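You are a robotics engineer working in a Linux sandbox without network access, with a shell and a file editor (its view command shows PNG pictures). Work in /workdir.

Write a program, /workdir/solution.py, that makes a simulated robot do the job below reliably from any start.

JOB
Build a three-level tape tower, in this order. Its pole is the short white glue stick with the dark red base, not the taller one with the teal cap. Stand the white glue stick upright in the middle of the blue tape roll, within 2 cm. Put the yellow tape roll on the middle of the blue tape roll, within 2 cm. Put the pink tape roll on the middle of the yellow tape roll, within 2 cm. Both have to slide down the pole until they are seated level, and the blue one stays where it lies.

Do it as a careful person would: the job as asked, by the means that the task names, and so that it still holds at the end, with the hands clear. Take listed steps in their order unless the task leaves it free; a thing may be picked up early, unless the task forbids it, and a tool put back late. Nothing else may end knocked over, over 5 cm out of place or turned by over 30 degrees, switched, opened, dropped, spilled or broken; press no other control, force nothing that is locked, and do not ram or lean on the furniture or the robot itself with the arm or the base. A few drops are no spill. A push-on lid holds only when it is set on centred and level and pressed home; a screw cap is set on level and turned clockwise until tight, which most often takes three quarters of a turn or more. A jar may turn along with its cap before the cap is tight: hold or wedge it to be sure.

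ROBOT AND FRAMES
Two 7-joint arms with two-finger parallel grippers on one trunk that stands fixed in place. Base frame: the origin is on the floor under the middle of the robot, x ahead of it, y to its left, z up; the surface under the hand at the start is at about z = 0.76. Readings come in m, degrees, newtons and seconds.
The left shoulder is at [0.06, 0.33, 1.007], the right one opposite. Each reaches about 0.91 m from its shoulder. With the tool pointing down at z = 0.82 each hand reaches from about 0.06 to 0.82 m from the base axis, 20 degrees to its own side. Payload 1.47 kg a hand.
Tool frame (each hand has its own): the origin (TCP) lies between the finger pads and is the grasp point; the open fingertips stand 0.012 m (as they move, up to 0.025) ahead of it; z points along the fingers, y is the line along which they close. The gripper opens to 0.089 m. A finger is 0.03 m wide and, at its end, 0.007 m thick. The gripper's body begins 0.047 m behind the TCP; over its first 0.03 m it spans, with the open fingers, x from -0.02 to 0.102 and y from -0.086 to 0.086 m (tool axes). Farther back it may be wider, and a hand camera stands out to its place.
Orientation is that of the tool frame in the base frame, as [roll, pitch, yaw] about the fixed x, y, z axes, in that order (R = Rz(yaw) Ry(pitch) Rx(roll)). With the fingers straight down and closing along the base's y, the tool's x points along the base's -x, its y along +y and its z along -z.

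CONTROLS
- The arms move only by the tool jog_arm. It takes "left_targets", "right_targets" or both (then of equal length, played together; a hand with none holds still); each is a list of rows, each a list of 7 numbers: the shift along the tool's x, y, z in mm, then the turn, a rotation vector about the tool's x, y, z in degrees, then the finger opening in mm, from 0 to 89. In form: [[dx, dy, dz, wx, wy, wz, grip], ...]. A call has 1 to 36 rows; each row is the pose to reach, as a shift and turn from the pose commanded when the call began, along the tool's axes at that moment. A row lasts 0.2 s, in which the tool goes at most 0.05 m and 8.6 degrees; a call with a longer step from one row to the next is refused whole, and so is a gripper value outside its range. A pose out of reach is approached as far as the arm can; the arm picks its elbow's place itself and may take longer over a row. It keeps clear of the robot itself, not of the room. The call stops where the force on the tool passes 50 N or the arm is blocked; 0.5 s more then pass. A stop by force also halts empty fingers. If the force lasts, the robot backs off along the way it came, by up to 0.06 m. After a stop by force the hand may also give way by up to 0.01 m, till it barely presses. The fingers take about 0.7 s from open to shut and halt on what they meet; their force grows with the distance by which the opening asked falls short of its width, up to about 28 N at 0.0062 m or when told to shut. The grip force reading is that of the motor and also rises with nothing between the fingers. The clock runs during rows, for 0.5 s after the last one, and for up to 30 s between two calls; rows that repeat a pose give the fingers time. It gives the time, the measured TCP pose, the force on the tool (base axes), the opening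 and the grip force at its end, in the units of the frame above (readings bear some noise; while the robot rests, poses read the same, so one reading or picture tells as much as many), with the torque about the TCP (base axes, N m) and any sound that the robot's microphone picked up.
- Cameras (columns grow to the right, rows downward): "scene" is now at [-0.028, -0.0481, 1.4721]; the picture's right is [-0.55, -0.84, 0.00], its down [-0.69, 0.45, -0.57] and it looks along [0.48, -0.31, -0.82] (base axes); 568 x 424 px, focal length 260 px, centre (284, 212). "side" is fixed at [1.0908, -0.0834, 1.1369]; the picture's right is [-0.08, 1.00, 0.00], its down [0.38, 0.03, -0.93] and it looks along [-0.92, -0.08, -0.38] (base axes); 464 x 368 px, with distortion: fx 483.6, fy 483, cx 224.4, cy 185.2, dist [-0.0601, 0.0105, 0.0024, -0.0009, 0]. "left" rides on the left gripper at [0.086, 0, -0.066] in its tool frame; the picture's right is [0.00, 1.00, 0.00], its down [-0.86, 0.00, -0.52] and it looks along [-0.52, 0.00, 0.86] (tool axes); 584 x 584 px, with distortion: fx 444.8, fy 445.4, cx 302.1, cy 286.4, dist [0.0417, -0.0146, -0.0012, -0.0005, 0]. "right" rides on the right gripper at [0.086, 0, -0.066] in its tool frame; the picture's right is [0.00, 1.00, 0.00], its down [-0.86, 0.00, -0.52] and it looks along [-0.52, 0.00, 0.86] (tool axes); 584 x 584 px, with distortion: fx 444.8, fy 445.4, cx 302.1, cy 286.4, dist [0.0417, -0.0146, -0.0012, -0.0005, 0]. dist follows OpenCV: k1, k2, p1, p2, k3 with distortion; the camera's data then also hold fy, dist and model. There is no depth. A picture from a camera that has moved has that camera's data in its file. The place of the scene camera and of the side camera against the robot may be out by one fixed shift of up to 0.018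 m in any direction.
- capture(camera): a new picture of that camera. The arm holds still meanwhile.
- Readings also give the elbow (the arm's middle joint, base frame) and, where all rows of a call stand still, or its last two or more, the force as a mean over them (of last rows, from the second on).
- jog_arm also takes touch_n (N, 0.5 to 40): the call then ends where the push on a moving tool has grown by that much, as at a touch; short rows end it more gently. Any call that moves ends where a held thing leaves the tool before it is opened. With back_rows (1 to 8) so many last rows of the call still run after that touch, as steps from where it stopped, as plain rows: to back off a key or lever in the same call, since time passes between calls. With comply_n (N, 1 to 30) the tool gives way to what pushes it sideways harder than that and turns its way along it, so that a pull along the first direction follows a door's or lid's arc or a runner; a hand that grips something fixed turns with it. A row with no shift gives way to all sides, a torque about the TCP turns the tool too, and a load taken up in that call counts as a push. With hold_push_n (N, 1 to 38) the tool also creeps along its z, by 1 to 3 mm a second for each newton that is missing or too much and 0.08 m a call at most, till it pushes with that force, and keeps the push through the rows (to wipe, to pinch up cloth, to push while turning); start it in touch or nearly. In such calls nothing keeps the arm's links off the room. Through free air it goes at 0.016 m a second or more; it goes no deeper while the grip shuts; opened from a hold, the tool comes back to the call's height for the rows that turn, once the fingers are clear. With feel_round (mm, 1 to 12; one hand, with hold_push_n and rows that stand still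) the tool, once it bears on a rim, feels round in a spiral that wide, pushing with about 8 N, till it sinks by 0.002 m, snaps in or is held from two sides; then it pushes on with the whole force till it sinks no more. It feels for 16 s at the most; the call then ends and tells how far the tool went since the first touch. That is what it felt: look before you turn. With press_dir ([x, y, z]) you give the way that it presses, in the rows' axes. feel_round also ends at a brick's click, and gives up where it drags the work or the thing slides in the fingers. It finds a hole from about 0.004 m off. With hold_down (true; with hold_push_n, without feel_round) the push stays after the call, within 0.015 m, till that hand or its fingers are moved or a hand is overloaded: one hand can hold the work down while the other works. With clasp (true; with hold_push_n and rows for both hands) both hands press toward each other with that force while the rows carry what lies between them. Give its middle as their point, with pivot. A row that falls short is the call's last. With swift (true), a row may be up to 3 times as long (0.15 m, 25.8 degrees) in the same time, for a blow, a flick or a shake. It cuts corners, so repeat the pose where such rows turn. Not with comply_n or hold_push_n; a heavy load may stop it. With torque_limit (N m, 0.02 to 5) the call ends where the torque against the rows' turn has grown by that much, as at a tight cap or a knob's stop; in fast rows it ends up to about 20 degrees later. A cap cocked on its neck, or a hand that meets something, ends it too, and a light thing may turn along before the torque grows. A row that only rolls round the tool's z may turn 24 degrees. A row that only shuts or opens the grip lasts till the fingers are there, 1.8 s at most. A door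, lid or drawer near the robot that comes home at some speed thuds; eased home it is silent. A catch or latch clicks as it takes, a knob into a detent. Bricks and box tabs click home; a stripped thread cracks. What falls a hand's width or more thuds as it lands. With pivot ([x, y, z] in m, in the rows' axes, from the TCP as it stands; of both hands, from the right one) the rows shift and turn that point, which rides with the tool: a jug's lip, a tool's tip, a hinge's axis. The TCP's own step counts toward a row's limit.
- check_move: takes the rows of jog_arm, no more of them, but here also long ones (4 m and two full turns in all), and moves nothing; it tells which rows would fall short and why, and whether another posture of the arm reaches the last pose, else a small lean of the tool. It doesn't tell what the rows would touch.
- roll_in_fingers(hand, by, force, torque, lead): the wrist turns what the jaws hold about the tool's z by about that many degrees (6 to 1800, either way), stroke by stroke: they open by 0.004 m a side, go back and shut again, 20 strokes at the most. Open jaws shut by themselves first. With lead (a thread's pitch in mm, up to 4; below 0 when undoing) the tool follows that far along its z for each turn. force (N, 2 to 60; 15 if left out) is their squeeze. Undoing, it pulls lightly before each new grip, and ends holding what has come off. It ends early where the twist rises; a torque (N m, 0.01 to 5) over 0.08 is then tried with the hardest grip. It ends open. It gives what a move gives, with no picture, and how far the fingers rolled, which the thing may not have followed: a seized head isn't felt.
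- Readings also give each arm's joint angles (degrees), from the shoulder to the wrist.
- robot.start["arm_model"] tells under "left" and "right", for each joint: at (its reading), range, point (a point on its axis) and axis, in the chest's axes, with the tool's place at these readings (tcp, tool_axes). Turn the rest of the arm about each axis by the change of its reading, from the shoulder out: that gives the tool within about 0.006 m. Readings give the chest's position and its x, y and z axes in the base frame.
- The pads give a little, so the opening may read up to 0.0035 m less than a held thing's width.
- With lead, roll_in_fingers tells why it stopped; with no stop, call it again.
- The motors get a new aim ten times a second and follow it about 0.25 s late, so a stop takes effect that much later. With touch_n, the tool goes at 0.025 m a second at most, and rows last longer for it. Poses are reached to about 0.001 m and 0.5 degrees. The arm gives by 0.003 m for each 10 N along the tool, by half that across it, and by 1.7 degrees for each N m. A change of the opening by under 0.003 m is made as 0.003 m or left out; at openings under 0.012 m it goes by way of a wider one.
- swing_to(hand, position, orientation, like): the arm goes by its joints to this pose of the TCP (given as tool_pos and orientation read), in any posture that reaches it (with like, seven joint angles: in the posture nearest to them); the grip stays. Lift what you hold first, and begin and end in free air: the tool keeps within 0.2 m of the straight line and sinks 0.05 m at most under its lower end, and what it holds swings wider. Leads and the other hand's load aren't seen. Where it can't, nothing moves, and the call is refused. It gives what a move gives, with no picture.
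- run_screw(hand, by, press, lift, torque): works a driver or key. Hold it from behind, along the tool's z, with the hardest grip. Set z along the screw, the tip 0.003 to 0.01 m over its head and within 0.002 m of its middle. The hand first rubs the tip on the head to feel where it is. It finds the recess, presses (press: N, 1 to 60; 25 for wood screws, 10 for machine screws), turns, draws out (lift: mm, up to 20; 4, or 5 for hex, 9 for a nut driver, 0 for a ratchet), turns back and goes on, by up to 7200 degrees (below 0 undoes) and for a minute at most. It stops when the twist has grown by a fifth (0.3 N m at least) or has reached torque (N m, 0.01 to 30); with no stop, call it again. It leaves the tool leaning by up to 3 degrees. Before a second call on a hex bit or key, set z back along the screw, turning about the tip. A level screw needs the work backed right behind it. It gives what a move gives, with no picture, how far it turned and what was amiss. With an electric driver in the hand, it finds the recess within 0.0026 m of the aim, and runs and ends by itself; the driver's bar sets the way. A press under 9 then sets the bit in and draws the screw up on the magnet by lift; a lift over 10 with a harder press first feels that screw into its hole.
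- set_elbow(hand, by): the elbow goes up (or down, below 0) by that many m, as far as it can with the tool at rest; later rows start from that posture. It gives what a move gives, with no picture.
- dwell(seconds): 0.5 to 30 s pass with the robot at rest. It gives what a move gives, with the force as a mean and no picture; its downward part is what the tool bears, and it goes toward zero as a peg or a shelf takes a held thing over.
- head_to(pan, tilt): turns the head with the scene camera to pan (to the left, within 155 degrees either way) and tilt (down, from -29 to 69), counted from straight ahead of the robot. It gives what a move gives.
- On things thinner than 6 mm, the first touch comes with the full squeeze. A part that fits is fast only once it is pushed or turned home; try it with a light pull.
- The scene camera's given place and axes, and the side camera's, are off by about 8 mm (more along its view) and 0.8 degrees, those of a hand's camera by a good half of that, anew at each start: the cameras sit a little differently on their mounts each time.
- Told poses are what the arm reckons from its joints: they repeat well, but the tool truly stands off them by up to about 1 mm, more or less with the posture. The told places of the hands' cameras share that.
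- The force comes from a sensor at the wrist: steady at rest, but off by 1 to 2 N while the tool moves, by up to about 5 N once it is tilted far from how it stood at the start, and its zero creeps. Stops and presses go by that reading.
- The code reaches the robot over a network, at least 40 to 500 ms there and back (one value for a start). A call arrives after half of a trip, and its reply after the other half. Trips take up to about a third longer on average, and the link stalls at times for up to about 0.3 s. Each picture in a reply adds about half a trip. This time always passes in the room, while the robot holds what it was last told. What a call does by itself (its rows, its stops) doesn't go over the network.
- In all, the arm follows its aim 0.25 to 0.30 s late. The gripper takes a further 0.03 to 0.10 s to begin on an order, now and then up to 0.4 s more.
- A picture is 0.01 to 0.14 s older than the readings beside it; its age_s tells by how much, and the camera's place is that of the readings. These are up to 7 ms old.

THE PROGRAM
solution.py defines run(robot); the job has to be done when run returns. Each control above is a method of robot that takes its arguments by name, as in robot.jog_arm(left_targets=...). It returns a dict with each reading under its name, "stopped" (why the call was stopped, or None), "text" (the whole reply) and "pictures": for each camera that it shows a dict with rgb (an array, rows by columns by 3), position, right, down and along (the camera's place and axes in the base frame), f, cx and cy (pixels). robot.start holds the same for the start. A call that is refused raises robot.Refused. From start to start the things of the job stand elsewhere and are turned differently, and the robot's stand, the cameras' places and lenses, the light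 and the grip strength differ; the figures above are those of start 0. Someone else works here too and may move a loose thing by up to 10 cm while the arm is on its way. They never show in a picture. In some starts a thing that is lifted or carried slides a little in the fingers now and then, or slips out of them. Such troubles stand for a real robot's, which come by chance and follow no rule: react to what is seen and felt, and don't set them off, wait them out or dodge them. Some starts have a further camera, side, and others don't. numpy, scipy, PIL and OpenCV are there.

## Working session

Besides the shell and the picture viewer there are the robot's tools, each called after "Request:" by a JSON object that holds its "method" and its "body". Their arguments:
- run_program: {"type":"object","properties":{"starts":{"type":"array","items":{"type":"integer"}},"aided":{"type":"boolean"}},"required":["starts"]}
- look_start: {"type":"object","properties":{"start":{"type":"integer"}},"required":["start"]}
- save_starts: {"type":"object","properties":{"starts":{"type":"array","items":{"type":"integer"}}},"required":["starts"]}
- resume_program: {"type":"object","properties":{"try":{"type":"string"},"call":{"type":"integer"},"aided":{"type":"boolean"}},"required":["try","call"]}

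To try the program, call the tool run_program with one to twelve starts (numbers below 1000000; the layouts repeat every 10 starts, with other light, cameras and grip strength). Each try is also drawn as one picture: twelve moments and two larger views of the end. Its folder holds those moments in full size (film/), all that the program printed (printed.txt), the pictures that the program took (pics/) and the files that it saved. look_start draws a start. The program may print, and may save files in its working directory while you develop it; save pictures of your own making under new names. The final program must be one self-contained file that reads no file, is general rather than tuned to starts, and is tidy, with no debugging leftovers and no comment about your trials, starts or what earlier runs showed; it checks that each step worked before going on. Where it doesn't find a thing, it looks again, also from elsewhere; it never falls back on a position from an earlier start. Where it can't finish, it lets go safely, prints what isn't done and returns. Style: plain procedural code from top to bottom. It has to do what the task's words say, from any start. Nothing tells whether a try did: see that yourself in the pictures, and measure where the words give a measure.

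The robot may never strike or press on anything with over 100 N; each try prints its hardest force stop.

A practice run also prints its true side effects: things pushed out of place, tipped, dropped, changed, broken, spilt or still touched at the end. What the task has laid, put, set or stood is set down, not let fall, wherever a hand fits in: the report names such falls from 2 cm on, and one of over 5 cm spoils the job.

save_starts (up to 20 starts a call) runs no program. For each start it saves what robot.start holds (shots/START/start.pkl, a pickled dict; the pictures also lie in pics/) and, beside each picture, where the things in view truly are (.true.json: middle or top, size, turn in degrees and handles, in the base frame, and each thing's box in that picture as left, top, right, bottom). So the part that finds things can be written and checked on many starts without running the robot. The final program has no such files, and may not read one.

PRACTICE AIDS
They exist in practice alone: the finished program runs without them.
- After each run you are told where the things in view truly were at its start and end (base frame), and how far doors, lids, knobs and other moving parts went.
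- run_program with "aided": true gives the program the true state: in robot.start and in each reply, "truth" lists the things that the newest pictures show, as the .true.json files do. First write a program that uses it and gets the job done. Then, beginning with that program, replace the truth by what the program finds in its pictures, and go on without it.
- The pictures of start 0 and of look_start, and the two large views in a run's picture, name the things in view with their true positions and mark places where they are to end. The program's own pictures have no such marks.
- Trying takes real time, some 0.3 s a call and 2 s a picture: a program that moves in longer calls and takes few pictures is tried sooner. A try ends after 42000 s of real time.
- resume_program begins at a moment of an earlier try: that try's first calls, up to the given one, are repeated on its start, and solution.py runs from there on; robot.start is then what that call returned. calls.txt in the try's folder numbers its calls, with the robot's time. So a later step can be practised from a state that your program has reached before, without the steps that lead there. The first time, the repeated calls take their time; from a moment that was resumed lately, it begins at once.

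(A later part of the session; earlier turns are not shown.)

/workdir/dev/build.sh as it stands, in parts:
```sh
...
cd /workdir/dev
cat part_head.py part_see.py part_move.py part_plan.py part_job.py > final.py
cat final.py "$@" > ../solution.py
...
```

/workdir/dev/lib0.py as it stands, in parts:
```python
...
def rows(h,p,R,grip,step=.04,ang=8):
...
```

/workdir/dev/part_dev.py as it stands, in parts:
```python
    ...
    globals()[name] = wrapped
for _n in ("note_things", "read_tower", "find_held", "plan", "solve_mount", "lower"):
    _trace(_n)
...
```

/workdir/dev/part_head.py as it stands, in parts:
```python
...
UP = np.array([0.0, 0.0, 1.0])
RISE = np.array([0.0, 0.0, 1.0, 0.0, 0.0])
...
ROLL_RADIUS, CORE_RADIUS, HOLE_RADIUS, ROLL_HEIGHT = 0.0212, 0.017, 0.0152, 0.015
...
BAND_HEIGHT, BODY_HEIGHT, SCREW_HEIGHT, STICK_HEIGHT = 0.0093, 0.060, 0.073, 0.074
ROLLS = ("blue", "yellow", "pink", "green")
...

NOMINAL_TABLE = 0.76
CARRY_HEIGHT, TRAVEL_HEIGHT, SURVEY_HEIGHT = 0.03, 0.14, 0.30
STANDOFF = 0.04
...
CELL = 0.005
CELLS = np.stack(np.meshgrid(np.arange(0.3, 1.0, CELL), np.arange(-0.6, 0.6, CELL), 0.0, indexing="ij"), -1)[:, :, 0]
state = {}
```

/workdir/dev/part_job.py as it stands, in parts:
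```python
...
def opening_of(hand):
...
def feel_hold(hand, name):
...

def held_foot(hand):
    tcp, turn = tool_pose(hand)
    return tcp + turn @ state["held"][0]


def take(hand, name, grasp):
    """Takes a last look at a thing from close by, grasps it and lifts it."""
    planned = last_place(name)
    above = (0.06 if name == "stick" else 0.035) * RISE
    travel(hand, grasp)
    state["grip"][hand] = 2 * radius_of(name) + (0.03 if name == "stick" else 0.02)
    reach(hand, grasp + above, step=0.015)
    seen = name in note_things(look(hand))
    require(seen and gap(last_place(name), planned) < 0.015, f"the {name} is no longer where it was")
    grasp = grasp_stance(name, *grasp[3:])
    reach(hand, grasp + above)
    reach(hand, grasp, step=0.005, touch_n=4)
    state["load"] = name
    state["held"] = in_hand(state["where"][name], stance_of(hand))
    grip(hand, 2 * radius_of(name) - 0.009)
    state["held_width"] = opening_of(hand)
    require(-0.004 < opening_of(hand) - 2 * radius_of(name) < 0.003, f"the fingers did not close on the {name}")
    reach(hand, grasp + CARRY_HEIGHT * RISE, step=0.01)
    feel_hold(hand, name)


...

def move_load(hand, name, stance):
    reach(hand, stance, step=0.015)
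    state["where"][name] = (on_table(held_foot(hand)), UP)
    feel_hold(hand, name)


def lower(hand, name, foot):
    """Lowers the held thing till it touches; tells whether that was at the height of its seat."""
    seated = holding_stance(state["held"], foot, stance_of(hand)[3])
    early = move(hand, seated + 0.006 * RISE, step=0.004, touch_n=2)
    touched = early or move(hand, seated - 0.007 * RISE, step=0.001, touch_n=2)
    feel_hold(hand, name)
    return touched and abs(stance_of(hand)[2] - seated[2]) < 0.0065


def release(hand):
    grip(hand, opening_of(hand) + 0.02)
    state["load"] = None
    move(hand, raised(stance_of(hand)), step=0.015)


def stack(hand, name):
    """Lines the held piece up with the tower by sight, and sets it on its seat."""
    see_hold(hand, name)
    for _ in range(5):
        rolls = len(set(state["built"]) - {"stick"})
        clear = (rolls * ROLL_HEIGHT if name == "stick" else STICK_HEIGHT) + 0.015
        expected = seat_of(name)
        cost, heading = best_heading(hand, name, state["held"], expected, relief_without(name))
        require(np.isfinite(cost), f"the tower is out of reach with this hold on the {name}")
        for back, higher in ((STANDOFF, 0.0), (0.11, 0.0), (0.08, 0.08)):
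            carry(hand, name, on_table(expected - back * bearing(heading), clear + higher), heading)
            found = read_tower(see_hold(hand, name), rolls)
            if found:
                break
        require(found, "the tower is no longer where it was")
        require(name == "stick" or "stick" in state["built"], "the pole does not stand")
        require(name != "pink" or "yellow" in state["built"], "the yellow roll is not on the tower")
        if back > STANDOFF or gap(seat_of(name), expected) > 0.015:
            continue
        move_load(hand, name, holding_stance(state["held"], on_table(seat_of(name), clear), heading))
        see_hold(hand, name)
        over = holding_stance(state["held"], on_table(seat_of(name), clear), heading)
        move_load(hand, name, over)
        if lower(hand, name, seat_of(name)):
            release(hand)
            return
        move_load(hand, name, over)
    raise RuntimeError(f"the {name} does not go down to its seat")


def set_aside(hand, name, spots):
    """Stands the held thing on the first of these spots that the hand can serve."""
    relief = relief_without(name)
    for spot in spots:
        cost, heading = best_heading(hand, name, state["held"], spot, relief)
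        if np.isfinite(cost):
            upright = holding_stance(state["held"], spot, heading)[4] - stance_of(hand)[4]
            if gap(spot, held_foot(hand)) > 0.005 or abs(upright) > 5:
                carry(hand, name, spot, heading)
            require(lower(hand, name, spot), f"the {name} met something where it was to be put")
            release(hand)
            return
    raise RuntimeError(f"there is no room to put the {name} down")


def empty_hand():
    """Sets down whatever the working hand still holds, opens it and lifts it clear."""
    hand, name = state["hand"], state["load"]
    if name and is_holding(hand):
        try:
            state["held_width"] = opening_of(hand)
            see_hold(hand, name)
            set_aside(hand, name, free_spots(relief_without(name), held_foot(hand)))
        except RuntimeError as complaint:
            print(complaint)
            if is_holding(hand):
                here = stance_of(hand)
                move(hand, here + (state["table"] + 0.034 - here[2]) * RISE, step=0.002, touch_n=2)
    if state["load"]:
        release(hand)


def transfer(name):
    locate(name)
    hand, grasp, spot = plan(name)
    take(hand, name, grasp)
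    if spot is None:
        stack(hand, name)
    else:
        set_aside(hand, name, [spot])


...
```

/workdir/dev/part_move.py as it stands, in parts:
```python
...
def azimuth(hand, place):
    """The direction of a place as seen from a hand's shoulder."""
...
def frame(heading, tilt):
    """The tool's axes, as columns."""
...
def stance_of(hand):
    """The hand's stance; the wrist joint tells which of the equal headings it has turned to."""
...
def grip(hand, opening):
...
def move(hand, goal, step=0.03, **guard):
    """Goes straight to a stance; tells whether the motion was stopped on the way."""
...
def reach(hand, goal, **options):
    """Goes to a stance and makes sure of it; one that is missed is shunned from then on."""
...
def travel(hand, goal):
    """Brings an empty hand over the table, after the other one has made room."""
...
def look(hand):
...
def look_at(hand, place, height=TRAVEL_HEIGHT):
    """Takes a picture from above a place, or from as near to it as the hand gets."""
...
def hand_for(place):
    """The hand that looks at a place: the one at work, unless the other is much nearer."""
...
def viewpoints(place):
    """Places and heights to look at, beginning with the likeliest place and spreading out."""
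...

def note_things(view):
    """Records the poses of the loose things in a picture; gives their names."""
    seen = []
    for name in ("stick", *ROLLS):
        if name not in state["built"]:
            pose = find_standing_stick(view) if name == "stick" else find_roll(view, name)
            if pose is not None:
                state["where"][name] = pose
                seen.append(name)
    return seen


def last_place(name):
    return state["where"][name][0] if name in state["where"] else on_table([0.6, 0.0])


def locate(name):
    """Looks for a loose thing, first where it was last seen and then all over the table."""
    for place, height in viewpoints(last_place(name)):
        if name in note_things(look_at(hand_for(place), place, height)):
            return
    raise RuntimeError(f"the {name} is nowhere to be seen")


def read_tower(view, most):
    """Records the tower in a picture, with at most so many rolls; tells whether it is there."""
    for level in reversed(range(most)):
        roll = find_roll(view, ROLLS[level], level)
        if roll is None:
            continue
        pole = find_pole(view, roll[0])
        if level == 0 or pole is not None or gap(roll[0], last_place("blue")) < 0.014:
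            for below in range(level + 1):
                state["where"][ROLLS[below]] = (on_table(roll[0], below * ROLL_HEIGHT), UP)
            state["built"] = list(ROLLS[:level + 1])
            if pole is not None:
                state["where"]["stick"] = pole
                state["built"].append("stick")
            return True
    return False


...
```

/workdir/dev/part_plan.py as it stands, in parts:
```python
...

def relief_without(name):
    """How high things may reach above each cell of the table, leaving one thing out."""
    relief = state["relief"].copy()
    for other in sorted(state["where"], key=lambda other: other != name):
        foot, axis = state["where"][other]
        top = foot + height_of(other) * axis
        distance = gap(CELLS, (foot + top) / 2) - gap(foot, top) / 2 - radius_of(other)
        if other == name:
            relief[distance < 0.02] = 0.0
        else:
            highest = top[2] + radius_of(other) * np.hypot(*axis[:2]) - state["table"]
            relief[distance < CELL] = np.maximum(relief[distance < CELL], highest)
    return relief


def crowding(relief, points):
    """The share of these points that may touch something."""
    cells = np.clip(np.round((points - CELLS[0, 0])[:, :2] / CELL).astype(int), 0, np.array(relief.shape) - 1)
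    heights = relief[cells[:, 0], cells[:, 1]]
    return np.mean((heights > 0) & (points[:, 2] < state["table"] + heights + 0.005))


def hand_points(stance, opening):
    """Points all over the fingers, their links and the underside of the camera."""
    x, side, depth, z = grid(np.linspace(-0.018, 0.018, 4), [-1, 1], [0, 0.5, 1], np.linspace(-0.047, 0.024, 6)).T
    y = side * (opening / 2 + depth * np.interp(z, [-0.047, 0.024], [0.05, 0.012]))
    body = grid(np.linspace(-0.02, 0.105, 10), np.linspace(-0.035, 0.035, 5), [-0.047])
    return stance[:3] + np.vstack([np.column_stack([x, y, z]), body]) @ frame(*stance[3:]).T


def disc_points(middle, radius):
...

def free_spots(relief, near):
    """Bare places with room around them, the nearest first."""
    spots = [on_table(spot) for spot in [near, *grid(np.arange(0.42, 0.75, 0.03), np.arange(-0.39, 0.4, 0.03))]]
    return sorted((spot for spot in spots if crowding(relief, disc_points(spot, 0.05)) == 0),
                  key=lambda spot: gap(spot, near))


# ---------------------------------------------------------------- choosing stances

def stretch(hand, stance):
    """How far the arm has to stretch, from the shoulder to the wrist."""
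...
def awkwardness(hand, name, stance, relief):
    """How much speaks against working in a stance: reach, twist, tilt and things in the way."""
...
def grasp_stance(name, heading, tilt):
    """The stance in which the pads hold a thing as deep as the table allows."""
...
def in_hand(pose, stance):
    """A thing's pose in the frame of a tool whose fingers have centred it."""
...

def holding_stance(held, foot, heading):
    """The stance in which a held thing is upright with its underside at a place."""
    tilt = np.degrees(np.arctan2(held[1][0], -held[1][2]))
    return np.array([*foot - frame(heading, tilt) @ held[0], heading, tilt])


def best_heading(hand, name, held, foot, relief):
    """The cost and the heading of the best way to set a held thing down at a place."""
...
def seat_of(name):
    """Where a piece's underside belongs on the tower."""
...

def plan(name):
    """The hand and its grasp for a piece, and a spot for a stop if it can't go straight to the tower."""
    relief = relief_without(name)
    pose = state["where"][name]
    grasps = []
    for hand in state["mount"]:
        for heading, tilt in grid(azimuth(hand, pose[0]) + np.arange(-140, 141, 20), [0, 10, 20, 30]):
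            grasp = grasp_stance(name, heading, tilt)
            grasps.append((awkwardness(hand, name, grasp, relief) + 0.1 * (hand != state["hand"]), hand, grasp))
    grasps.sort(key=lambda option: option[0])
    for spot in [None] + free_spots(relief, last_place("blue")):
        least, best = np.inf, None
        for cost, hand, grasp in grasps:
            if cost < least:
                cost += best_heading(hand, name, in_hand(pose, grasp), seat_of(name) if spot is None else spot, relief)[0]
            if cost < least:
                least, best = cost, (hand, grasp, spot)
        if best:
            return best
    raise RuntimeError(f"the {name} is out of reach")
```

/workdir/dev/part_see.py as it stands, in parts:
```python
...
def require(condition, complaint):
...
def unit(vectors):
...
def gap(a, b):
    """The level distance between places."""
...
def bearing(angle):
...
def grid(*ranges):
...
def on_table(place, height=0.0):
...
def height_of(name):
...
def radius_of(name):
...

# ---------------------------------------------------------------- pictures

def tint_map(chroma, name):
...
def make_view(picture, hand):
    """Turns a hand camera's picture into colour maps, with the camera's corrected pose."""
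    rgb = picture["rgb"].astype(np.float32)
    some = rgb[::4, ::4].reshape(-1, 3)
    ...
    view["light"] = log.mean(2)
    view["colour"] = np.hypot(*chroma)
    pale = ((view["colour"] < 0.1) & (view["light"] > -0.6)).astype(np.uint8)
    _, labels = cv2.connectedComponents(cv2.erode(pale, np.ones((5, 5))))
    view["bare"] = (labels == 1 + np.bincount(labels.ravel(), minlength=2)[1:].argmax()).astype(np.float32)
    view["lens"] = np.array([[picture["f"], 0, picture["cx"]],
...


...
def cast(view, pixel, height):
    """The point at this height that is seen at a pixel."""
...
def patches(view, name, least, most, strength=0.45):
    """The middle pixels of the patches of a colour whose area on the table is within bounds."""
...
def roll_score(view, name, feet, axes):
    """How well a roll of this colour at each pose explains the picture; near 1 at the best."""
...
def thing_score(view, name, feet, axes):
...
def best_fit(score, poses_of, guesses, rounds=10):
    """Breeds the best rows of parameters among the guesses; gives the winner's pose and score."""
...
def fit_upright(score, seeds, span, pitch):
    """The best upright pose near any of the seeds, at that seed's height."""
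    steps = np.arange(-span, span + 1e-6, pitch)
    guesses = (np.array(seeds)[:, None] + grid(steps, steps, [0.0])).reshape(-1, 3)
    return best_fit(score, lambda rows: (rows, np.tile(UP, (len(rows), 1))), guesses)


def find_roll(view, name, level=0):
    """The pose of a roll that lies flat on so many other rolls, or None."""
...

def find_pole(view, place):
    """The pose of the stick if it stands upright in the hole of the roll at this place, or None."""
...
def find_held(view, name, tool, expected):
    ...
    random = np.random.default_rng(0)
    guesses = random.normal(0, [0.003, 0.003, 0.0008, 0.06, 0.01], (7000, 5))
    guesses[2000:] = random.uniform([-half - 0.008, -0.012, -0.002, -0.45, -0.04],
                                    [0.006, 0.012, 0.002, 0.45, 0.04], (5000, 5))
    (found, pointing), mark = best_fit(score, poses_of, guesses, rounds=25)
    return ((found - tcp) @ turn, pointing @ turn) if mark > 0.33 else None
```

View /workdir/view/a.png

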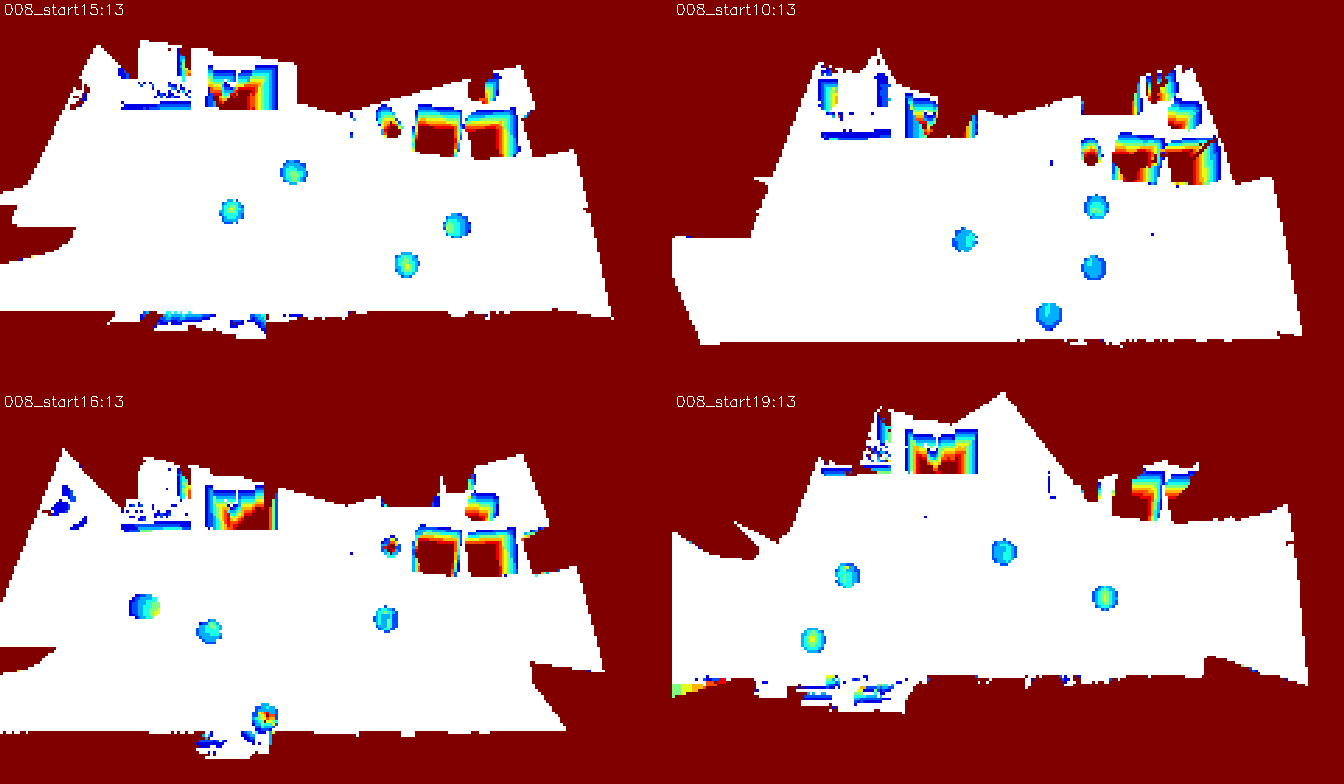

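```bash
cd /workdir/dev && mkdir -p v1 && cp part_*.py v1/ && python3 - <<'E'
def sub(path,old,new):
    s=open(path).read(); assert old in s,(path,old[:60]); open(path,'w').write(s.replace(old,new,1))
def between(path,a,b,new):
    s=open(path).read(); i=s.index(a); j=s.index(b,i); open(path,'w').write(s[:i]+new+s[j:])

# ---- seeing
sub('part_see.py','''    pale = ((view["colour"] < 0.1) & (view["light"] > -0.6)).astype(np.uint8)
    _, labels = cv2.connectedComponents(cv2.erode(pale, np.ones((5, 5))))
''','''    edges = np.abs(cv2.GaussianBlur(view["light"], (0, 0), 1.2) - cv2.GaussianBlur(view["light"], (0, 0), 3))
    plain = ((view["colour"] < 0.1) & (view["light"] > -0.6) & (edges < 0.025)).astype(np.uint8)
    _, labels = cv2.connectedComponents(cv2.erode(plain, np.ones((3, 3))))
''')
between('part_see.py','def find_roll(','def find_pole(','''def fit_flat_roll(view, name, level):
    """The best pose, and its score, of a roll that lies flat on so many other rolls."""
    top = state["table"] + (level + 1) * ROLL_HEIGHT
    seeds = [cast(view, pixel, top) - ROLL_HEIGHT * UP for pixel in patches(view, name, 1.0e-4, 4e-3)[:6]]
    return fit_upright(lambda *poses: roll_score(view, name, *poses), seeds, 0.014, 0.002)


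def fit_standing_stick(view):
    """The best pose, and its score, of the standing stick; its red screw and base give the leads."""
    seeds = []
    for pixel in patches(view, "red", 2e-6, 4e-4) + patches(view, "red", 2e-6, 1e-4, 0.15):
        seeds.append(cast(view, pixel, state["table"] + SCREW_HEIGHT) - SCREW_HEIGHT * UP)
        band = cast(view, pixel, state["table"] + BAND_HEIGHT / 2) - BAND_HEIGHT / 2 * UP
        seeds.append(band + 0.007 * unit((band - view["eye"]) * [1, 1, 0]))
    return fit_upright(lambda *poses: thing_score(view, "stick", *poses), seeds, 0.003, 0.001)


def fit_tipped(view, name):
    """The best pose, and its score, of a thing that lies on its side or leans on something."""
    radius, shifts, around = radius_of(name), np.linspace(-0.003, 0.003, 3), np.arange(0, 360, 6)

    def poses_of(rows):
        toward, lean = np.radians(rows[:, 2]), np.radians(np.clip(rows[:, 3], 14, 105))
        axes = np.column_stack([np.sin(lean) * np.cos(toward), np.sin(lean) * np.sin(toward), np.cos(lean)])
        heights = state["table"] + radius * np.sin(lean) + height_of(name) * np.maximum(0, -np.cos(lean))
        return np.column_stack([rows[:, :2] - BAND_HEIGHT / 2 * axes[:, :2], heights]), axes

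    if name == "stick":
        leads = [(cast(view, pixel, state["table"] + radius), [90]) for pixel in patches(view, "red", 5e-5, 8e-4)[:8]]
        leads.append((last_place("blue"), np.arange(15, 46, 3)))
    else:
        leads = [(cast(view, pixel, state["table"] + radius), [20, 30, 45, 60, 90])
                 for pixel in patches(view, name, 1.0e-4, 4e-3)[:4]]
        shifts, around = np.linspace(-0.012, 0.012, 7), around[::2]
    if not leads:
        return None, 0.0
    guesses = np.vstack([grid(place[0] + shifts, place[1] + shifts, around, leans) for place, leans in leads])
    return best_fit(lambda *poses: thing_score(view, name, *poses), poses_of, guesses, rounds=20)


def find_thing(view, name, maybe_tipped):
    """The pose of a thing on the table, or None."""
    pose, mark = fit_standing_stick(view) if name == "stick" else fit_flat_roll(view, name, 0)
    if maybe_tipped:
        tipped, other_mark = fit_tipped(view, name)
        if other_mark > mark + 0.02:
            pose, mark = tipped, other_mark
    return pose if mark > GOOD_FIT else None


''')
sub('part_see.py','''    steps = np.arange(-span, span + 1e-6, pitch)
''','''    if not len(seeds):
        return None, 0.0
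    steps = np.arange(-span, span + 1e-6, pitch)
''')
sub('part_see.py','''    guesses = random.normal(0, [0.003, 0.003, 0.0008, 0.06, 0.01], (7000, 5))
    guesses[2000:] = random.uniform([-half - 0.008, -0.012, -0.002, -0.45, -0.04],
                                    [0.006, 0.012, 0.002, 0.45, 0.04], (5000, 5))
''','''    guesses = random.normal(0, [0.003, 0.003, 0.0008, 0.06, 0.01], (12000, 5))
    guesses[2000:7000, 0] = random.uniform(-half - 0.012, 0.0, 5000)
    guesses[7000:] = random.uniform([-half - 0.012, -0.012, -0.002, -0.5, -0.04],
                                    [0.006, 0.012, 0.002, 0.5, 0.04], (5000, 5))
''')
sub('part_see.py','''# ---------------------------------------------------------------- pictures
''','''def last_place(name):
    return state["where"][name][0] if name in state["where"] else on_table([0.6, 0.0])


def middle_of(name):
    foot, axis = state["where"][name]
    return foot + height_of(name) / 2 * axis


# ---------------------------------------------------------------- pictures
''')
sub('part_head.py','NOMINAL_TABLE = 0.76\n','GOOD_FIT = 0.42\nNOMINAL_TABLE = 0.76\n')

# ---- looking
between('part_move.py','def note_things(','def read_tower(','''def note_things(view, wanted=None):
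    """Records the poses of the loose things in a picture; gives their names."""
    seen = []
    for name in ("stick", *ROLLS):
        pose = None if name in state["built"] else find_thing(view, name, name == wanted)
        if pose is not None:
            state["where"][name] = pose
            seen.append(name)
    return seen


def locate(name):
    """Looks for a loose thing, first where it was last seen and then all over the table."""
    for place, height in viewpoints(last_place(name)):
        if name in note_things(look_at(hand_for(place), place, height), name):
            return
    raise RuntimeError(f"the {name} is nowhere to be seen")


''')
sub('part_move.py','''        roll = find_roll(view, ROLLS[level], level)
        if roll is None:
            continue
''','''        roll, mark = fit_flat_roll(view, ROLLS[level], level)
        if mark < GOOD_FIT:
            continue
''')

# ---- planning
between('part_plan.py','def relief_without(','def crowding(','''def relief_without(name):
    """How high things may reach above each cell of the table, leaving one thing out."""
    seen, known = state["relief"].copy(), np.zeros(CELLS.shape[:2])
    for other, (foot, axis) in state["where"].items():
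        distance = np.min([gap(CELLS, foot + along * axis) for along in np.linspace(0, height_of(other), 5)], axis=0)
        seen[distance < radius_of(other) + 0.012] = 0.0
        if other != name:
            top = foot[2] + height_of(other) * max(axis[2], 0) + radius_of(other) * np.hypot(*axis[:2])
            known = np.maximum(known, (top - state["table"]) * (distance < radius_of(other) + CELL))
    return np.maximum(seen, known)


''')
sub('part_plan.py','''    """Points all over the fingers, their links and the underside of the camera."""''','''    """Points all over the fingers, their links, the camera's underside and the back of the hand."""''')
sub('part_plan.py','''    return stance[:3] + np.vstack([np.column_stack([x, y, z]), body]) @ frame(*stance[3:]).T
''','''    back = grid([-0.04], np.linspace(-0.04, 0.04, 5), np.linspace(-0.16, -0.07, 5))
    return stance[:3] + np.vstack([np.column_stack([x, y, z]), body, back]) @ frame(*stance[3:]).T
''')
between('part_plan.py','def free_spots(','# ---------------------------------------------------------------- choosing','''def free_spots(relief, near, room):
    """Bare places with so much room around them, the nearest first."""
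    spots = [on_table(spot) for spot in [near, *grid(np.arange(0.42, 0.79, 0.03), np.arange(-0.39, 0.4, 0.03))]]
    return sorted((spot for spot in spots if crowding(relief, disc_points(spot, room)) == 0),
                  key=lambda spot: gap(spot, near))


''')
s=open('part_plan.py').read()
s=s[:s.index('def plan(')]+'''def grasps_for(name, relief):
    """All ways to take a thing, as cost, hand and stance, the best first."""
    foot, axis = state["where"][name]
    lean = np.degrees(np.arctan2(axis[1], axis[0]))
    grasps = []
    for hand in state["mount"]:
        outward = azimuth(hand, foot)
        if axis[2] > 0.99:
            attitudes = grid(outward + np.arange(-140, 141, 20), [0, 10, 20, 30])
        else:
            attitudes = grid(outward + (lean - outward + np.array([0, 180])) % 360 - 180, np.arange(-30, 61, 10))
        for heading, tilt in attitudes:
            grasp = grasp_stance(name, heading, tilt)
            grasps.append((awkwardness(hand, name, grasp, relief) + 0.1 * (hand != state["hand"]), hand, grasp))
    return sorted(grasps, key=lambda option: option[0])


def plan(name):
    """The hand, its grasp, the piece's pose in it, and the spot of a stop if it can't go to the tower yet.

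    A piece that no one hand can bring to the tower is passed on by way of the table. A tipped one
    is first stood up, and brought nearer as it lies if even that is out of reach.
    """
    relief = relief_without(name)
    pose, grasps = state["where"][name], grasps_for(name, relief)
    if pose[1][2] > 0.99:
        aims = [(pose, None)] + [(pose, spot) for spot in free_spots(relief, last_place("blue"), 0.06)]
    else:
        aims = [(pose, spot) for spot in free_spots(relief, middle_of(name), 0.06)[:20]]
        aims += [((on_table(middle_of(name)), UP), spot) for spot in free_spots(relief, on_table([0.45, pose[0][1]]), 0.07)]
    for base, spot in aims:
        least, best = np.inf, None
        for cost, hand, grasp in grasps:
            held = in_hand(base, grasp)
            if cost < least:
                cost += best_heading(hand, name, held, seat_of(name) if spot is None else spot, relief)[0]
            if cost < least:
                least, best = cost, (hand, grasp, held, spot)
        if best:
            return best
    raise RuntimeError(f"the {name} is out of reach")


def route(hand, name, relief, end, last_heading):
    """Places and headings for carrying a thing, bowed so as to pass beside other things."""
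    start, first_heading = held_foot(hand), stance_of(hand)[3]
    legs = int(np.ceil(max(1, gap(start, end) / 0.04, abs(last_heading - first_heading) / 40)))
    share = np.linspace(0, 1, 2 * legs + 1)[:, None]
    headings = np.linspace(first_heading, last_heading, len(share))
    bulge = np.cross(end - start, UP) * np.sin(np.pi * share)

    def trouble(feet):
        spans = [stretch(hand, holding_stance(state["held"], *mark)) for mark in zip(feet, headings)]
        beneath = np.vstack([disc_points(on_table(foot), radius_of(name) + 0.012) for foot in feet])
        return crowding(relief, beneath) + (max(spans) > 0.63)

    bows = (0.0, 0.1, -0.1, 0.2, -0.2, 0.35, -0.35, 0.5, -0.5)
    return list(zip(min((start + share * (end - start) + bow * bulge for bow in bows), key=trouble), headings))


'''
open('part_plan.py','w').write(s)

# ---- handling
between('part_job.py','def take(','def move_load(','''def take(hand, name, grasp, held):
    """Takes a last look at a thing from close by, grasps it and lifts it."""
    planned = state["where"][name]
    above = max(0.035, height_of(name) * planned[1][2] - 0.014) * RISE
    travel(hand, grasp)
    state["grip"][hand] = 2 * radius_of(name) + (0.03 if name == "stick" else 0.02)
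    reach(hand, grasp + above, step=0.015)
    require(name in note_things(look(hand), name) and gap(last_place(name), planned[0]) < 0.015
            and state["where"][name][1] @ planned[1] > 0.96, f"the {name} is no longer where it was")
    grasp = grasp_stance(name, *grasp[3:])
    reach(hand, grasp + above)
    reach(hand, grasp, step=0.005, touch_n=4)
    state["load"], state["held"] = name, held
    grip(hand, 2 * radius_of(name) - 0.009)
    state["held_width"] = opening_of(hand)
    require(-0.004 < opening_of(hand) - 2 * radius_of(name) < 0.003, f"the fingers did not close on the {name}")
    move_load(hand, name, grasp + CARRY_HEIGHT * RISE)


def carry(hand, name, foot, heading):
    """Brings the held thing upright to a place in short legs, no higher than the way demands."""
    relief = relief_without(name)
    marks = route(hand, name, relief, foot, heading)
    for leg in range(0, len(marks) - 1, 2):
        for height in np.arange(CARRY_HEIGHT, 0.111, 0.01):
            places = [(on_table(place, height), turned) for place, turned in marks[leg:leg + 3]]
            stances = [holding_stance(state["held"], *mark) for mark in places]
            points = ([hand_points(stance, opening_of(hand)) for stance in stances]
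                      + [disc_points(place, radius_of(name) + 0.008) for place, _ in places])
            if crowding(relief, np.vstack(points)) == 0:
                break
        here = stance_of(hand)
        if stances[0][2] > here[2] + 0.005:
            move_load(hand, name, here + (stances[0][2] - here[2]) * RISE)
        move_load(hand, name, stances[-1])
    if foot[2] > held_foot(hand)[2] + 0.003:
        move_load(hand, name, holding_stance(state["held"], foot, heading))


''')
between('part_job.py','def lower(','def release(','''def lower(hand, name, foot):
    """Lowers the held thing till it touches; gives how far above the expected place that was."""
    seated = holding_stance(state["held"], foot, stance_of(hand)[3])
    touched = (move(hand, seated + 0.006 * RISE, step=0.004, touch_n=2)
               or move(hand, seated - 0.008 * RISE, step=0.001, touch_n=2))
    feel_hold(hand, name)
    require(touched, f"the {name} found nothing to rest on")
    return stance_of(hand)[2] - seated[2]


''')
sub('part_job.py','if lower(hand, name, seat_of(name)):','if lower(hand, name, seat_of(name)) < 0.006:')
sub('part_job.py','''            require(lower(hand, name, spot), f"the {name} met something where it was to be put")
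''','''            lower(hand, name, spot)
''')
sub('part_job.py','free_spots(relief_without(name), held_foot(hand)))','free_spots(relief_without(name), held_foot(hand), radius_of(name) + 0.012))')
sub('part_job.py','''    hand, grasp, spot = plan(name)
    take(hand, name, grasp)
''','''    hand, grasp, held, spot = plan(name)
    take(hand, name, grasp, held)
''')
# held_foot belongs with the stances
s=open('part_job.py').read(); i=s.index('def held_foot'); j=s.index('def take('); blk=s[i:j]; open('part_job.py','w').write(s[:i]+s[j:])
sub('part_plan.py','def holding_stance(',blk+'def holding_stance(')
sub('part_dev.py','("note_things", "read_tower", "find_held", "plan", "solve_mount", "lower")','("note_things", "read_tower", "find_held", "plan", "solve_mount", "lower", "fit_tipped")')
s=open('summ.py').read()
i=s.index('    plans=['); j=s.index('    cal=')
s=s[:i]+'''    plans=[]
    for l in T:
        if l.startswith('* plan'):
            n=l.split("'")[1]; r=eval(l.split('->')[1].rsplit(' ',1)[0]); plans.append(f"{n[0]}:{r[0][0]} h{r[1][3]:.0f} t{r[1][4]:.0f}"+('' if r[-1] is None else '*'))
'''+s[j:]
open('summ.py','w').write(s)
E
cat > part_fault.py <<'E'


# ================= development: made-up mishaps to practise the recovery on
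FAULT = dict(done=False)
def _rng():
    return np.random.default_rng(int(state["robot"].start["pictures"]["scene"]["rgb"].sum()))
_stack = stack
def stack(hand, name):
    if FAULT["done"] or name != ("stick" if MODE in ("lay", "lean") else "yellow"):
        return _stack(hand, name)
    FAULT["done"] = True
    r = _rng(); here = stance_of(hand)
    if MODE == "lay":
        move(hand, here + [-0.03, 0, 0.0, r.uniform(-90, 90), 0])
        here = stance_of(hand); move(hand, here + [0, 0, -0.012, 0, 38 if here[4] < 15 else -38])
        grip(hand, 0.07); state["robot"].dwell(seconds=2)
        raise RuntimeError("made-up drop")
    global lower
    real = lower
    def fake(hand, name, foot):
        if MODE == "lean":
            h = stance_of(hand); s = holding_stance(state["held"], foot + 0.006 * UP, h[3]); move(hand, s, step=0.005)
            t = h[4] + (24 if h[4] < 15 else -24)
            move(hand, np.array([*(foot + 0.006 * UP - frame(h[3], t) @ state["held"][0]), h[3], t]), step=0.005)
        else:
            h = stance_of(hand); move(hand, h + [*(r.uniform(0.008, 0.035) * bearing(r.uniform(0, 360))), 0, 0])
        grip(hand, 0.07); state["robot"].dwell(seconds=2)
        raise RuntimeError("made-up drop")
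    lower = fake
    try:
        _stack(hand, name)
    finally:
        lower = real
E
echo 'MODE = "lay"' > mode.py; ./build.sh part_dev.py part_fault.py mode.py; cd ..; python3 dev/relief.py 008_start15:13 008_start10:13 008_start16:13 008_start19:13
```

```text
929 final.py
```

View /workdir/view/a.png

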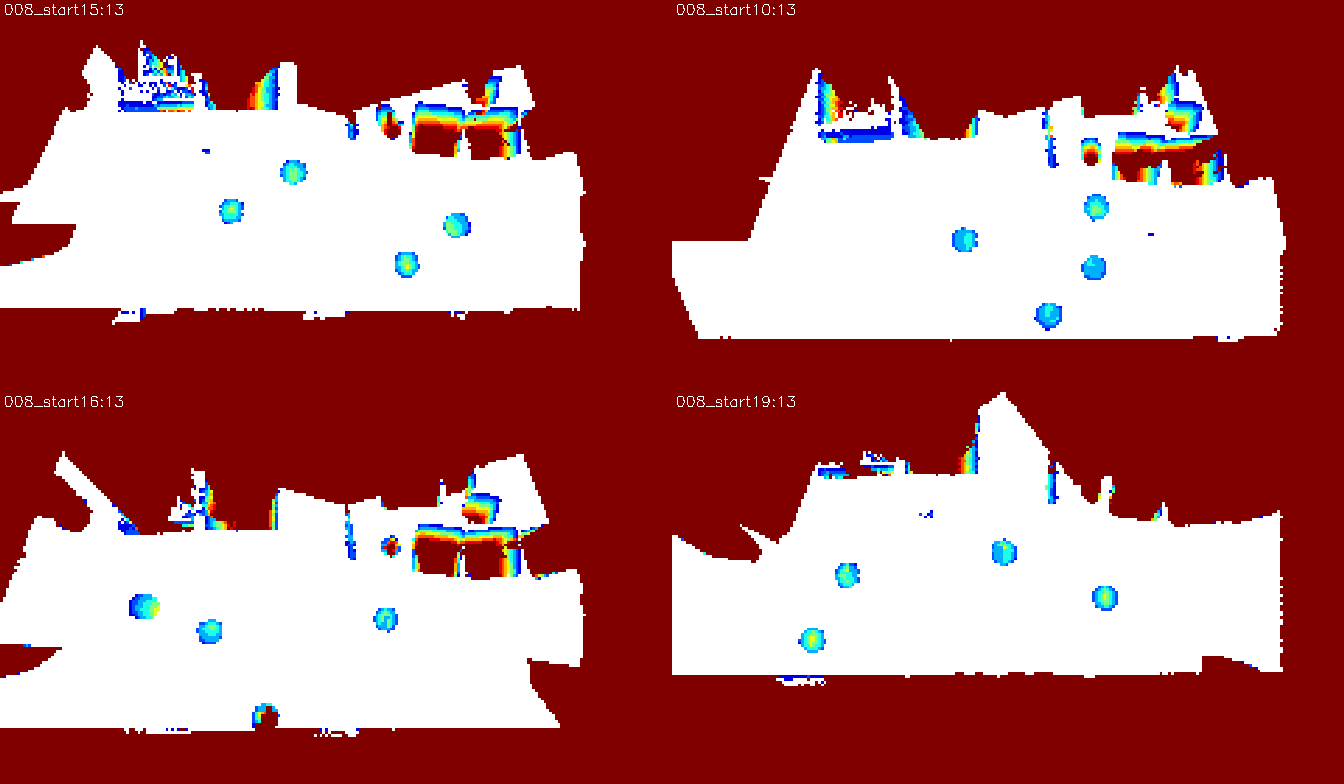

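Request:
{"method": "run_program", "body": {"starts": [21,22,24], "aided": true}}

```text
start 21: the program ran to its end; ended at 325 s after 206 calls; force stops 0; side effects: none; picture: runs/009_start21/film.png
truly, at the start (base frame, m): empty glue stick middle [0.756, -0.033, 0.797], turned -68.0 degrees; white craft table top [0.95, 0.3, 0.76], turned -90.0 degrees; yellow washi tape middle [0.559, 0.258, 0.767], turned -112.0 degrees; blue washi tape middle [0.617, -0.078, 0.767], turned -90.0 degrees; pink washi tape middle [0.518, -0.038, 0.767], turned 125.0 degrees; coral ink pad lid middle [0.812, -0.232, 0.773], turned -97.0 degrees; teal ink pad lid middle [0.807, -0.331, 0.773], turned -85.0 degrees; coral ink pad middle [0.812, -0.232, 0.767], turned -97.0 degrees; teal ink pad middle [0.807, -0.331, 0.767], turned -85.0 degrees; ink blending tool middle [0.82, -0.15, 0.797], turned -90.0 degrees; green washi tape middle [0.67, 0.34, 0.767], turned -90.0 degrees; black ink pad lid middle [0.816, -0.435, 0.773], turned -74.0 degrees; black ink pad middle [0.816, -0.435, 0.767], turned -74.0 degrees; amen stamp middle [0.888, -0.312, 0.771], turned -99.0 degrees
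truly, at the end (base frame, m): empty glue stick middle [0.616, -0.078, 0.797], turned -18.0 degrees; white craft table top [0.95, 0.3, 0.76], turned -90.0 degrees; yellow washi tape middle [0.616, -0.079, 0.782], turned -141.0 degrees; blue washi tape middle [0.617, -0.078, 0.767], turned -90.0 degrees; pink washi tape middle [0.617, -0.077, 0.797], turned 158.0 degrees; green washi tape middle [0.67, 0.34, 0.767], turned -90.0 degrees
68.0 made-up drop
86.0 the stick is no longer where it was
96.7 the stick is no longer where it was
107.5 the stick is no longer where it was
117.9 the stick is no longer where it was
141.9 the right hand did not get to where it was sent
163.9 the stick is no longer where it was
189.2 the left hand did not get to where it was sent
189.2 there is no room to put the stick down
325.0 The tower stands.

start 22: the program ran to its end; ended at 252 s after 163 calls; force stops 0; side effects: none; picture: runs/009_start22/film.png
truly, at the start (base frame, m): empty glue stick middle [0.575, 0.0, 0.797], turned 17.0 degrees; white craft table top [0.9, 0.25, 0.76], turned -90.0 degrees; yellow washi tape middle [0.68, 0.194, 0.767], turned 91.0 degrees; blue washi tape middle [0.491, 0.173, 0.767], turned -90.0 degrees; pink washi tape middle [0.496, -0.029, 0.767], turned -177.0 degrees; green washi tape middle [0.62, 0.335, 0.767], turned -90.0 degrees; ink blending tool middle [0.77, -0.2, 0.797], turned -90.0 degrees; coral ink pad lid middle [0.762, -0.282, 0.773], turned -97.0 degrees; coral ink pad middle [0.762, -0.282, 0.767], turned -97.0 degrees; paste spatula middle [0.842, -0.122, 0.769], turned 6.0 degrees; heart print wing cutout middle [0.75, 0.481, 0.761], its own corners [[0.735, 0.502, 0.76], [0.726, 0.47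, 0.761], [0.763, 0.447, 0.765], [0.777, 0.507, 0.76]], 100% lying open
truly, at the end (base frame, m): empty glue stick middle [0.492, 0.173, 0.797], turned 29.0 degrees; white craft table top [0.9, 0.25, 0.76], turned -90.0 degrees; yellow washi tape middle [0.493, 0.173, 0.782], turned 85.0 degrees; blue washi tape middle [0.491, 0.173, 0.767], turned -90.0 degrees; pink washi tape middle [0.492, 0.173, 0.797], turned -121.0 degrees; green washi tape middle [0.62, 0.335, 0.767], turned -90.0 degrees; heart print wing cutout middle [0.75, 0.481, 0.761], its own corners [[0.735, 0.502, 0.76], [0.726, 0.47, 0.761], [0.763, 0.447, 0.765], [0.777, 0.507, 0.76]], 100% lying open; teal ink pad lid middle [0.757, -0.381, 0.773], turned -85.0 degrees; seven-leaf sprig cutout middle [0.759, 0.508, 0.762], its own corners [[0.732, 0.526, 0.763], [0.741, 0.5, 0.762], [0.777, 0.491, 0.762], [0.786, 0.513, 0.762]], 100% lying open; black ink pad lid middle [0.766, -0.485, 0.773], turned -74.0 degrees; small lace butterfly middle [0.765, 0.49, 0.762], its own corners [[0.741, 0.51, 0.761], [0.741, 0.47, 0.762], [0.786, 0.461, 0.763], [0.791, 0.515, 0.761]], 100% lying open
70.7 made-up drop
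100.6 the stick has slipped in the fingers
126.4 the stick has slipped in the fingers
252.2 The tower stands.

start 24: the program ran to its end; ended at 277 s after 181 calls; force stops 0; side effects: none; picture: runs/009_start24/film.png
truly, at the start (base frame, m): empty glue stick middle [0.67, -0.096, 0.797], turned -57.0 degrees; white craft table top [0.9, 0.3, 0.76], turned -90.0 degrees; yellow washi tape middle [0.536, -0.009, 0.767], turned -45.0 degrees; blue washi tape middle [0.504, -0.127, 0.767], turned -90.0 degrees; pink washi tape middle [0.462, 0.04, 0.767], turned 12.0 degrees; green washi tape middle [0.62, 0.174, 0.767], turned -90.0 degrees; coral ink pad lid middle [0.762, -0.232, 0.773], turned -97.0 degrees; ink blending tool middle [0.77, -0.15, 0.797], turned -90.0 degrees; coral ink pad middle [0.762, -0.232, 0.767], turned -97.0 degrees; teal ink pad lid middle [0.757, -0.331, 0.773], turned -85.0 degrees; teal ink pad middle [0.757, -0.331, 0.767], turned -85.0 degrees
truly, at the end (base frame, m): empty glue stick middle [0.505, -0.127, 0.797], turned 16.0 degrees; white craft table top [0.9, 0.3, 0.76], turned -90.0 degrees; yellow washi tape middle [0.505, -0.126, 0.782], turned -90.0 degrees; blue washi tape middle [0.504, -0.127, 0.767], turned -90.0 degrees; pink washi tape middle [0.505, -0.126, 0.797], turned -26.0 degrees; black ink pad lid middle [0.766, -0.435, 0.773], turned -74.0 degrees; heart print wing cutout middle [0.75, 0.531, 0.761], its own corners [[0.735, 0.552, 0.76], [0.726, 0.52, 0.761], [0.763, 0.497, 0.765], [0.777, 0.557, 0.76]], 100% lying open; green washi tape middle [0.62, 0.174, 0.767], turned -90.0 degrees; black ink pad middle [0.766, -0.435, 0.767], turned -74.0 degrees; teal ink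 pad lid middle [0.757, -0.331, 0.773], turned -85.0 degrees; seven-leaf sprig cutout middle [0.759, 0.558, 0.762], its own corners [[0.732, 0.576, 0.763], [0.741, 0.549, 0.762], [0.777, 0.541, 0.762], [0.786, 0.563, 0.762]], 100% lying open; small lace butterfly middle [0.765, 0.54, 0.762], its own corners [[0.741, 0.56, 0.761], [0.741, 0.519, 0.762], [0.786, 0.511, 0.763], [0.791, 0.564, 0.761]], 100% lying open; teal ink pad middle [0.757, -0.331, 0.767], turned -85.0 degrees
66.7 made-up drop
82.7 the stick is no longer where it was
97.4 the stick is no longer where it was
112.1 the stick is no longer where it was
126.8 the stick is no longer where it was
152.1 the right hand did not get to where it was sent
153.3 the right hand did not get to where it was sent
276.8 The tower stands.
```

```bash
cd /workdir && python3 dev/summ.py 009; grep -h "fit_tipped \['stick" runs/009*/detail.txt | cut -c1-130 | head -40
```

```text
009_start21 56 pics ['s:r h23 t30', 's:r h-9 t30*', 's:r h-8 t30*', 's:r h-8 t30*', 's:r h-8 t30*', 's:r h-9 t30*', 's:l h70 t-30*', 's:l h-108 t60*', 's:l h-33 t10', 'y:l h-8 t10', 'p:r h-7 t0'] cal [('0.7601', '1.2'), ('0.7584', '0.9')]
    moved stick pic 13 pieces_left>look_at [ 0.756 -0.033  0.797] [ 0.747 -0.04   0.77 ] tilt 90
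    moved stick pic 29 pieces_left>look_at [ 0.747 -0.04   0.77 ] [ 0.625 -0.006  0.77 ] tilt 90
    PRINT made-up drop
    PRINT the stick is no longer where it was
    PRINT the stick is no longer where it was
    PRINT the stick is no longer where it was
    PRINT the stick is no longer where it was
      #90 141.9 r n5 [0.6139 0.0145 0.8198] [-180  -30   84] j [ -8  45  41  99  -2  30 -63] o 0.0092 F [0.5, -0.1, -0.1] stopped in row 4 (right hand): the held thing left the tool; the commanded pose is now the measured one 
    PRINT the right hand did not get to where it was sent
    PRINT the stick is no longer where it was
    PRINT the left hand did not get to where it was sent
    PRINT there is no room to put the stick down
009_start22 42 pics ['s:l h-33 t0', 's:l h-4 t60*', 's:l h-29 t0', 's:l h-29 t0', 'y:l h-12 t0', 'p:l h-19 t0'] cal [('0.7606', '2.9'), ('0.7609', '0.7')]
    moved stick pic 13 pieces_left>look_at [0.575 0.    0.797] [0.535 0.032 0.77 ] tilt 90
    slide stick pic 22 [11.6  2.4 31. ] tilt 4
    PRINT made-up drop
    PRINT the stick has slipped in the fingers
    PRINT the stick has slipped in the fingers
009_start24 52 pics ['s:r h21 t10', 's:r h88 t60*', 's:r h88 t60*', 's:r h88 t60*', 's:r h88 t60*', 's:r h88 t60*', 's:r h-16 t0', 'y:r h34 t0', 'p:r h23 t0'] cal [('0.7602', '1.5'), ('0.7591', '1.3')]
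    moved stick pic 13 pieces_left>look_at [ 0.67  -0.096  0.797] [ 0.637 -0.103  0.77 ] tilt 90
    PRINT made-up drop
    PRINT the stick is no longer where it was
    PRINT the stick is no longer where it was
    PRINT the stick is no longer where it was
    PRINT the stick is no longer where it was
    PRINT the right hand did not get to where it was sent
    PRINT the right hand did not get to where it was sent
* fit_tipped ['stick'] -> [[[0.6164, -0.0802, 0.7627], [0.4503, 0.0837, 0.889]], 0.2249] 0.1s
* fit_tipped ['stick'] -> [[[0.6111, -0.0827, 0.7608], [0.2588, 0.0, 0.9659]], 0.0] 0.1s
* fit_tipped ['stick'] -> [[[0.7194, -0.038, 0.7679], [-0.9893, 0.1461, 0.0]], 0.3604] 0.2s
* fit_tipped ['stick'] -> [[[0.7097, -0.0361, 0.7697], [0.9872, -0.1579, -0.0245]], 0.4892] 0.2s
* fit_tipped ['stick'] -> [[[0.7104, -0.036, 0.7679], [0.9863, -0.1652, 0.0]], 0.3666] 0.2s
* fit_tipped ['stick'] -> [[[0.7098, -0.0364, 0.7679], [0.9893, -0.1457, 0.0]], 0.4804] 0.2s
* fit_tipped ['stick'] -> [[[0.7101, -0.0361, 0.7679], [0.9892, -0.1466, 0.0]], 0.4152] 0.2s
* fit_tipped ['stick'] -> [[[0.7092, -0.0367, 0.7679], [0.9895, -0.1444, 0.0]], 0.4441] 0.2s
* fit_tipped ['stick'] -> [[[0.7101, -0.0359, 0.7679], [0.9865, -0.1638, 0.0]], 0.3293] 0.2s
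* fit_tipped ['stick'] -> [[[0.7096, -0.0365, 0.7679], [0.9895, -0.1449, 0.0]], 0.4888] 0.2s
* fit_tipped ['stick'] -> [[[0.7103, -0.0362, 0.7679], [0.9884, -0.1521, 0.0]], 0.4068] 0.2s
* fit_tipped ['stick'] -> [[[0.7093, -0.036, 0.7679], [0.9881, -0.1537, 0.0]], 0.4239] 0.2s
* fit_tipped ['stick'] -> [[[0.7103, -0.0363, 0.7679], [0.9889, -0.1486, 0.0]], 0.4357] 0.2s
* fit_tipped ['stick'] -> [[[0.6116, -0.0415, 0.7679], [0.3373, 0.9414, 0.0]], 0.4166] 0.2s
* fit_tipped ['stick'] -> [[[0.6116, -0.0413, 0.7679], [0.3352, 0.9421, 0.0]], 0.4944] 0.2s
* fit_tipped ['stick'] -> [[[0.6109, -0.0816, 0.7636], [0.2605, 0.4871, 0.8336]], 0.1222] 0.1s
* fit_tipped ['stick'] -> [[[0.6137, -0.04, 0.7679], [0.3066, 0.9518, 0.0]], 0.5053] 0.2s
* fit_tipped ['stick'] -> [[[0.6137, -0.0408, 0.7679], [0.3093, 0.9509, 0.0]], 0.4313] 0.2s
* fit_tipped ['stick'] -> [[[0.6179, -0.0744, 0.7643], [0.0373, 0.6198, 0.7839]], 0.2857] 0.2s
* fit_tipped ['stick'] -> [[[0.6141, -0.0773, 0.765], [0.0009, 0.6954, 0.7186]], 0.2381] 0.2s
* fit_tipped ['stick'] -> [[[0.4903, 0.1738, 0.7673], [0.3862, -0.5488, 0.7414]], 0.1272] 0.1s
* fit_tipped ['stick'] -> [[[0.4938, 0.1763, 0.7676], [0.3378, -0.6214, 0.7069]], 0.2345] 0.1s
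* fit_tipped ['stick'] -> [[[0.5728, 0.0297, 0.7704], [-0.9971, 0.0758, 0.0]], 0.4008] 0.2s
* fit_tipped ['stick'] -> [[[0.572, 0.0288, 0.7704], [-0.997, 0.0769, -0.0]], 0.4688] 0.2s
* fit_tipped ['stick'] -> [[[0.572, 0.0289, 0.7704], [-0.996, 0.0894, 0.0]], 0.4743] 0.2s
* fit_tipped ['stick'] -> [[[0.4876, 0.1811, 0.7662], [0.2758, -0.4905, 0.8266]], 0.2742] 0.2s
* fit_tipped ['stick'] -> [[[0.4932, 0.1768, 0.7639], [0.3089, -0.045, 0.95]], 0.2495] 0.2s
* fit_tipped ['stick'] -> [[[0.4946, 0.1755, 0.7656], [0.1422, -0.479, 0.8662]], 0.2464] 0.1s
* fit_tipped ['stick'] -> [[[0.4948, 0.1755, 0.7632], [0.0678, -0.2355, 0.9695]], 0.2437] 0.2s
* fit_tipped ['stick'] -> [[[0.507, -0.1268, 0.7659], [0.6469, 0.2908, 0.7049]], 0.1413] 0.1s
* fit_tipped ['stick'] -> [[[0.4993, -0.1312, 0.7659], [0.6919, 0.1493, 0.7064]], 0.2008] 0.1s
* fit_tipped ['stick'] -> [[[0.6375, -0.0664, 0.7686], [-0.0278, -0.9996, 0.0]], 0.4607] 0.2s
* fit_tipped ['stick'] -> [[[0.6377, -0.0663, 0.7686], [-0.0369, -0.9993, 0.0]], 0.3856] 0.2s
* fit_tipped ['stick'] -> [[[0.6377, -0.0662, 0.7686], [-0.0373, -0.9993, 0.0]], 0.4182] 0.2s
* fit_tipped ['stick'] -> [[[0.6381, -0.0666, 0.7686], [-0.0339, -0.9994, 0.0006]], 0.4598] 0.2s
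* fit_tipped ['stick'] -> [[[0.6372, -0.0665, 0.7686], [-0.0297, -0.9996, 0.0]], 0.4022] 0.2s
* fit_tipped ['stick'] -> [[[0.6379, -0.0664, 0.7686], [-0.0369, -0.9993, 0.0]], 0.4191] 0.2s
* fit_tipped ['stick'] -> [[[0.6382, -0.0669, 0.7686], [-0.0344, -0.9994, 0.0004]], 0.4721] 0.2s
* fit_tipped ['stick'] -> [[[0.6373, -0.0662, 0.7686], [-0.0285, -0.9996, 0.0]], 0.3702] 0.2s
* fit_tipped ['stick'] -> [[[0.6379, -0.0666, 0.7686], [-0.0324, -0.9995, 0.0]], 0.4116] 0.2s
```

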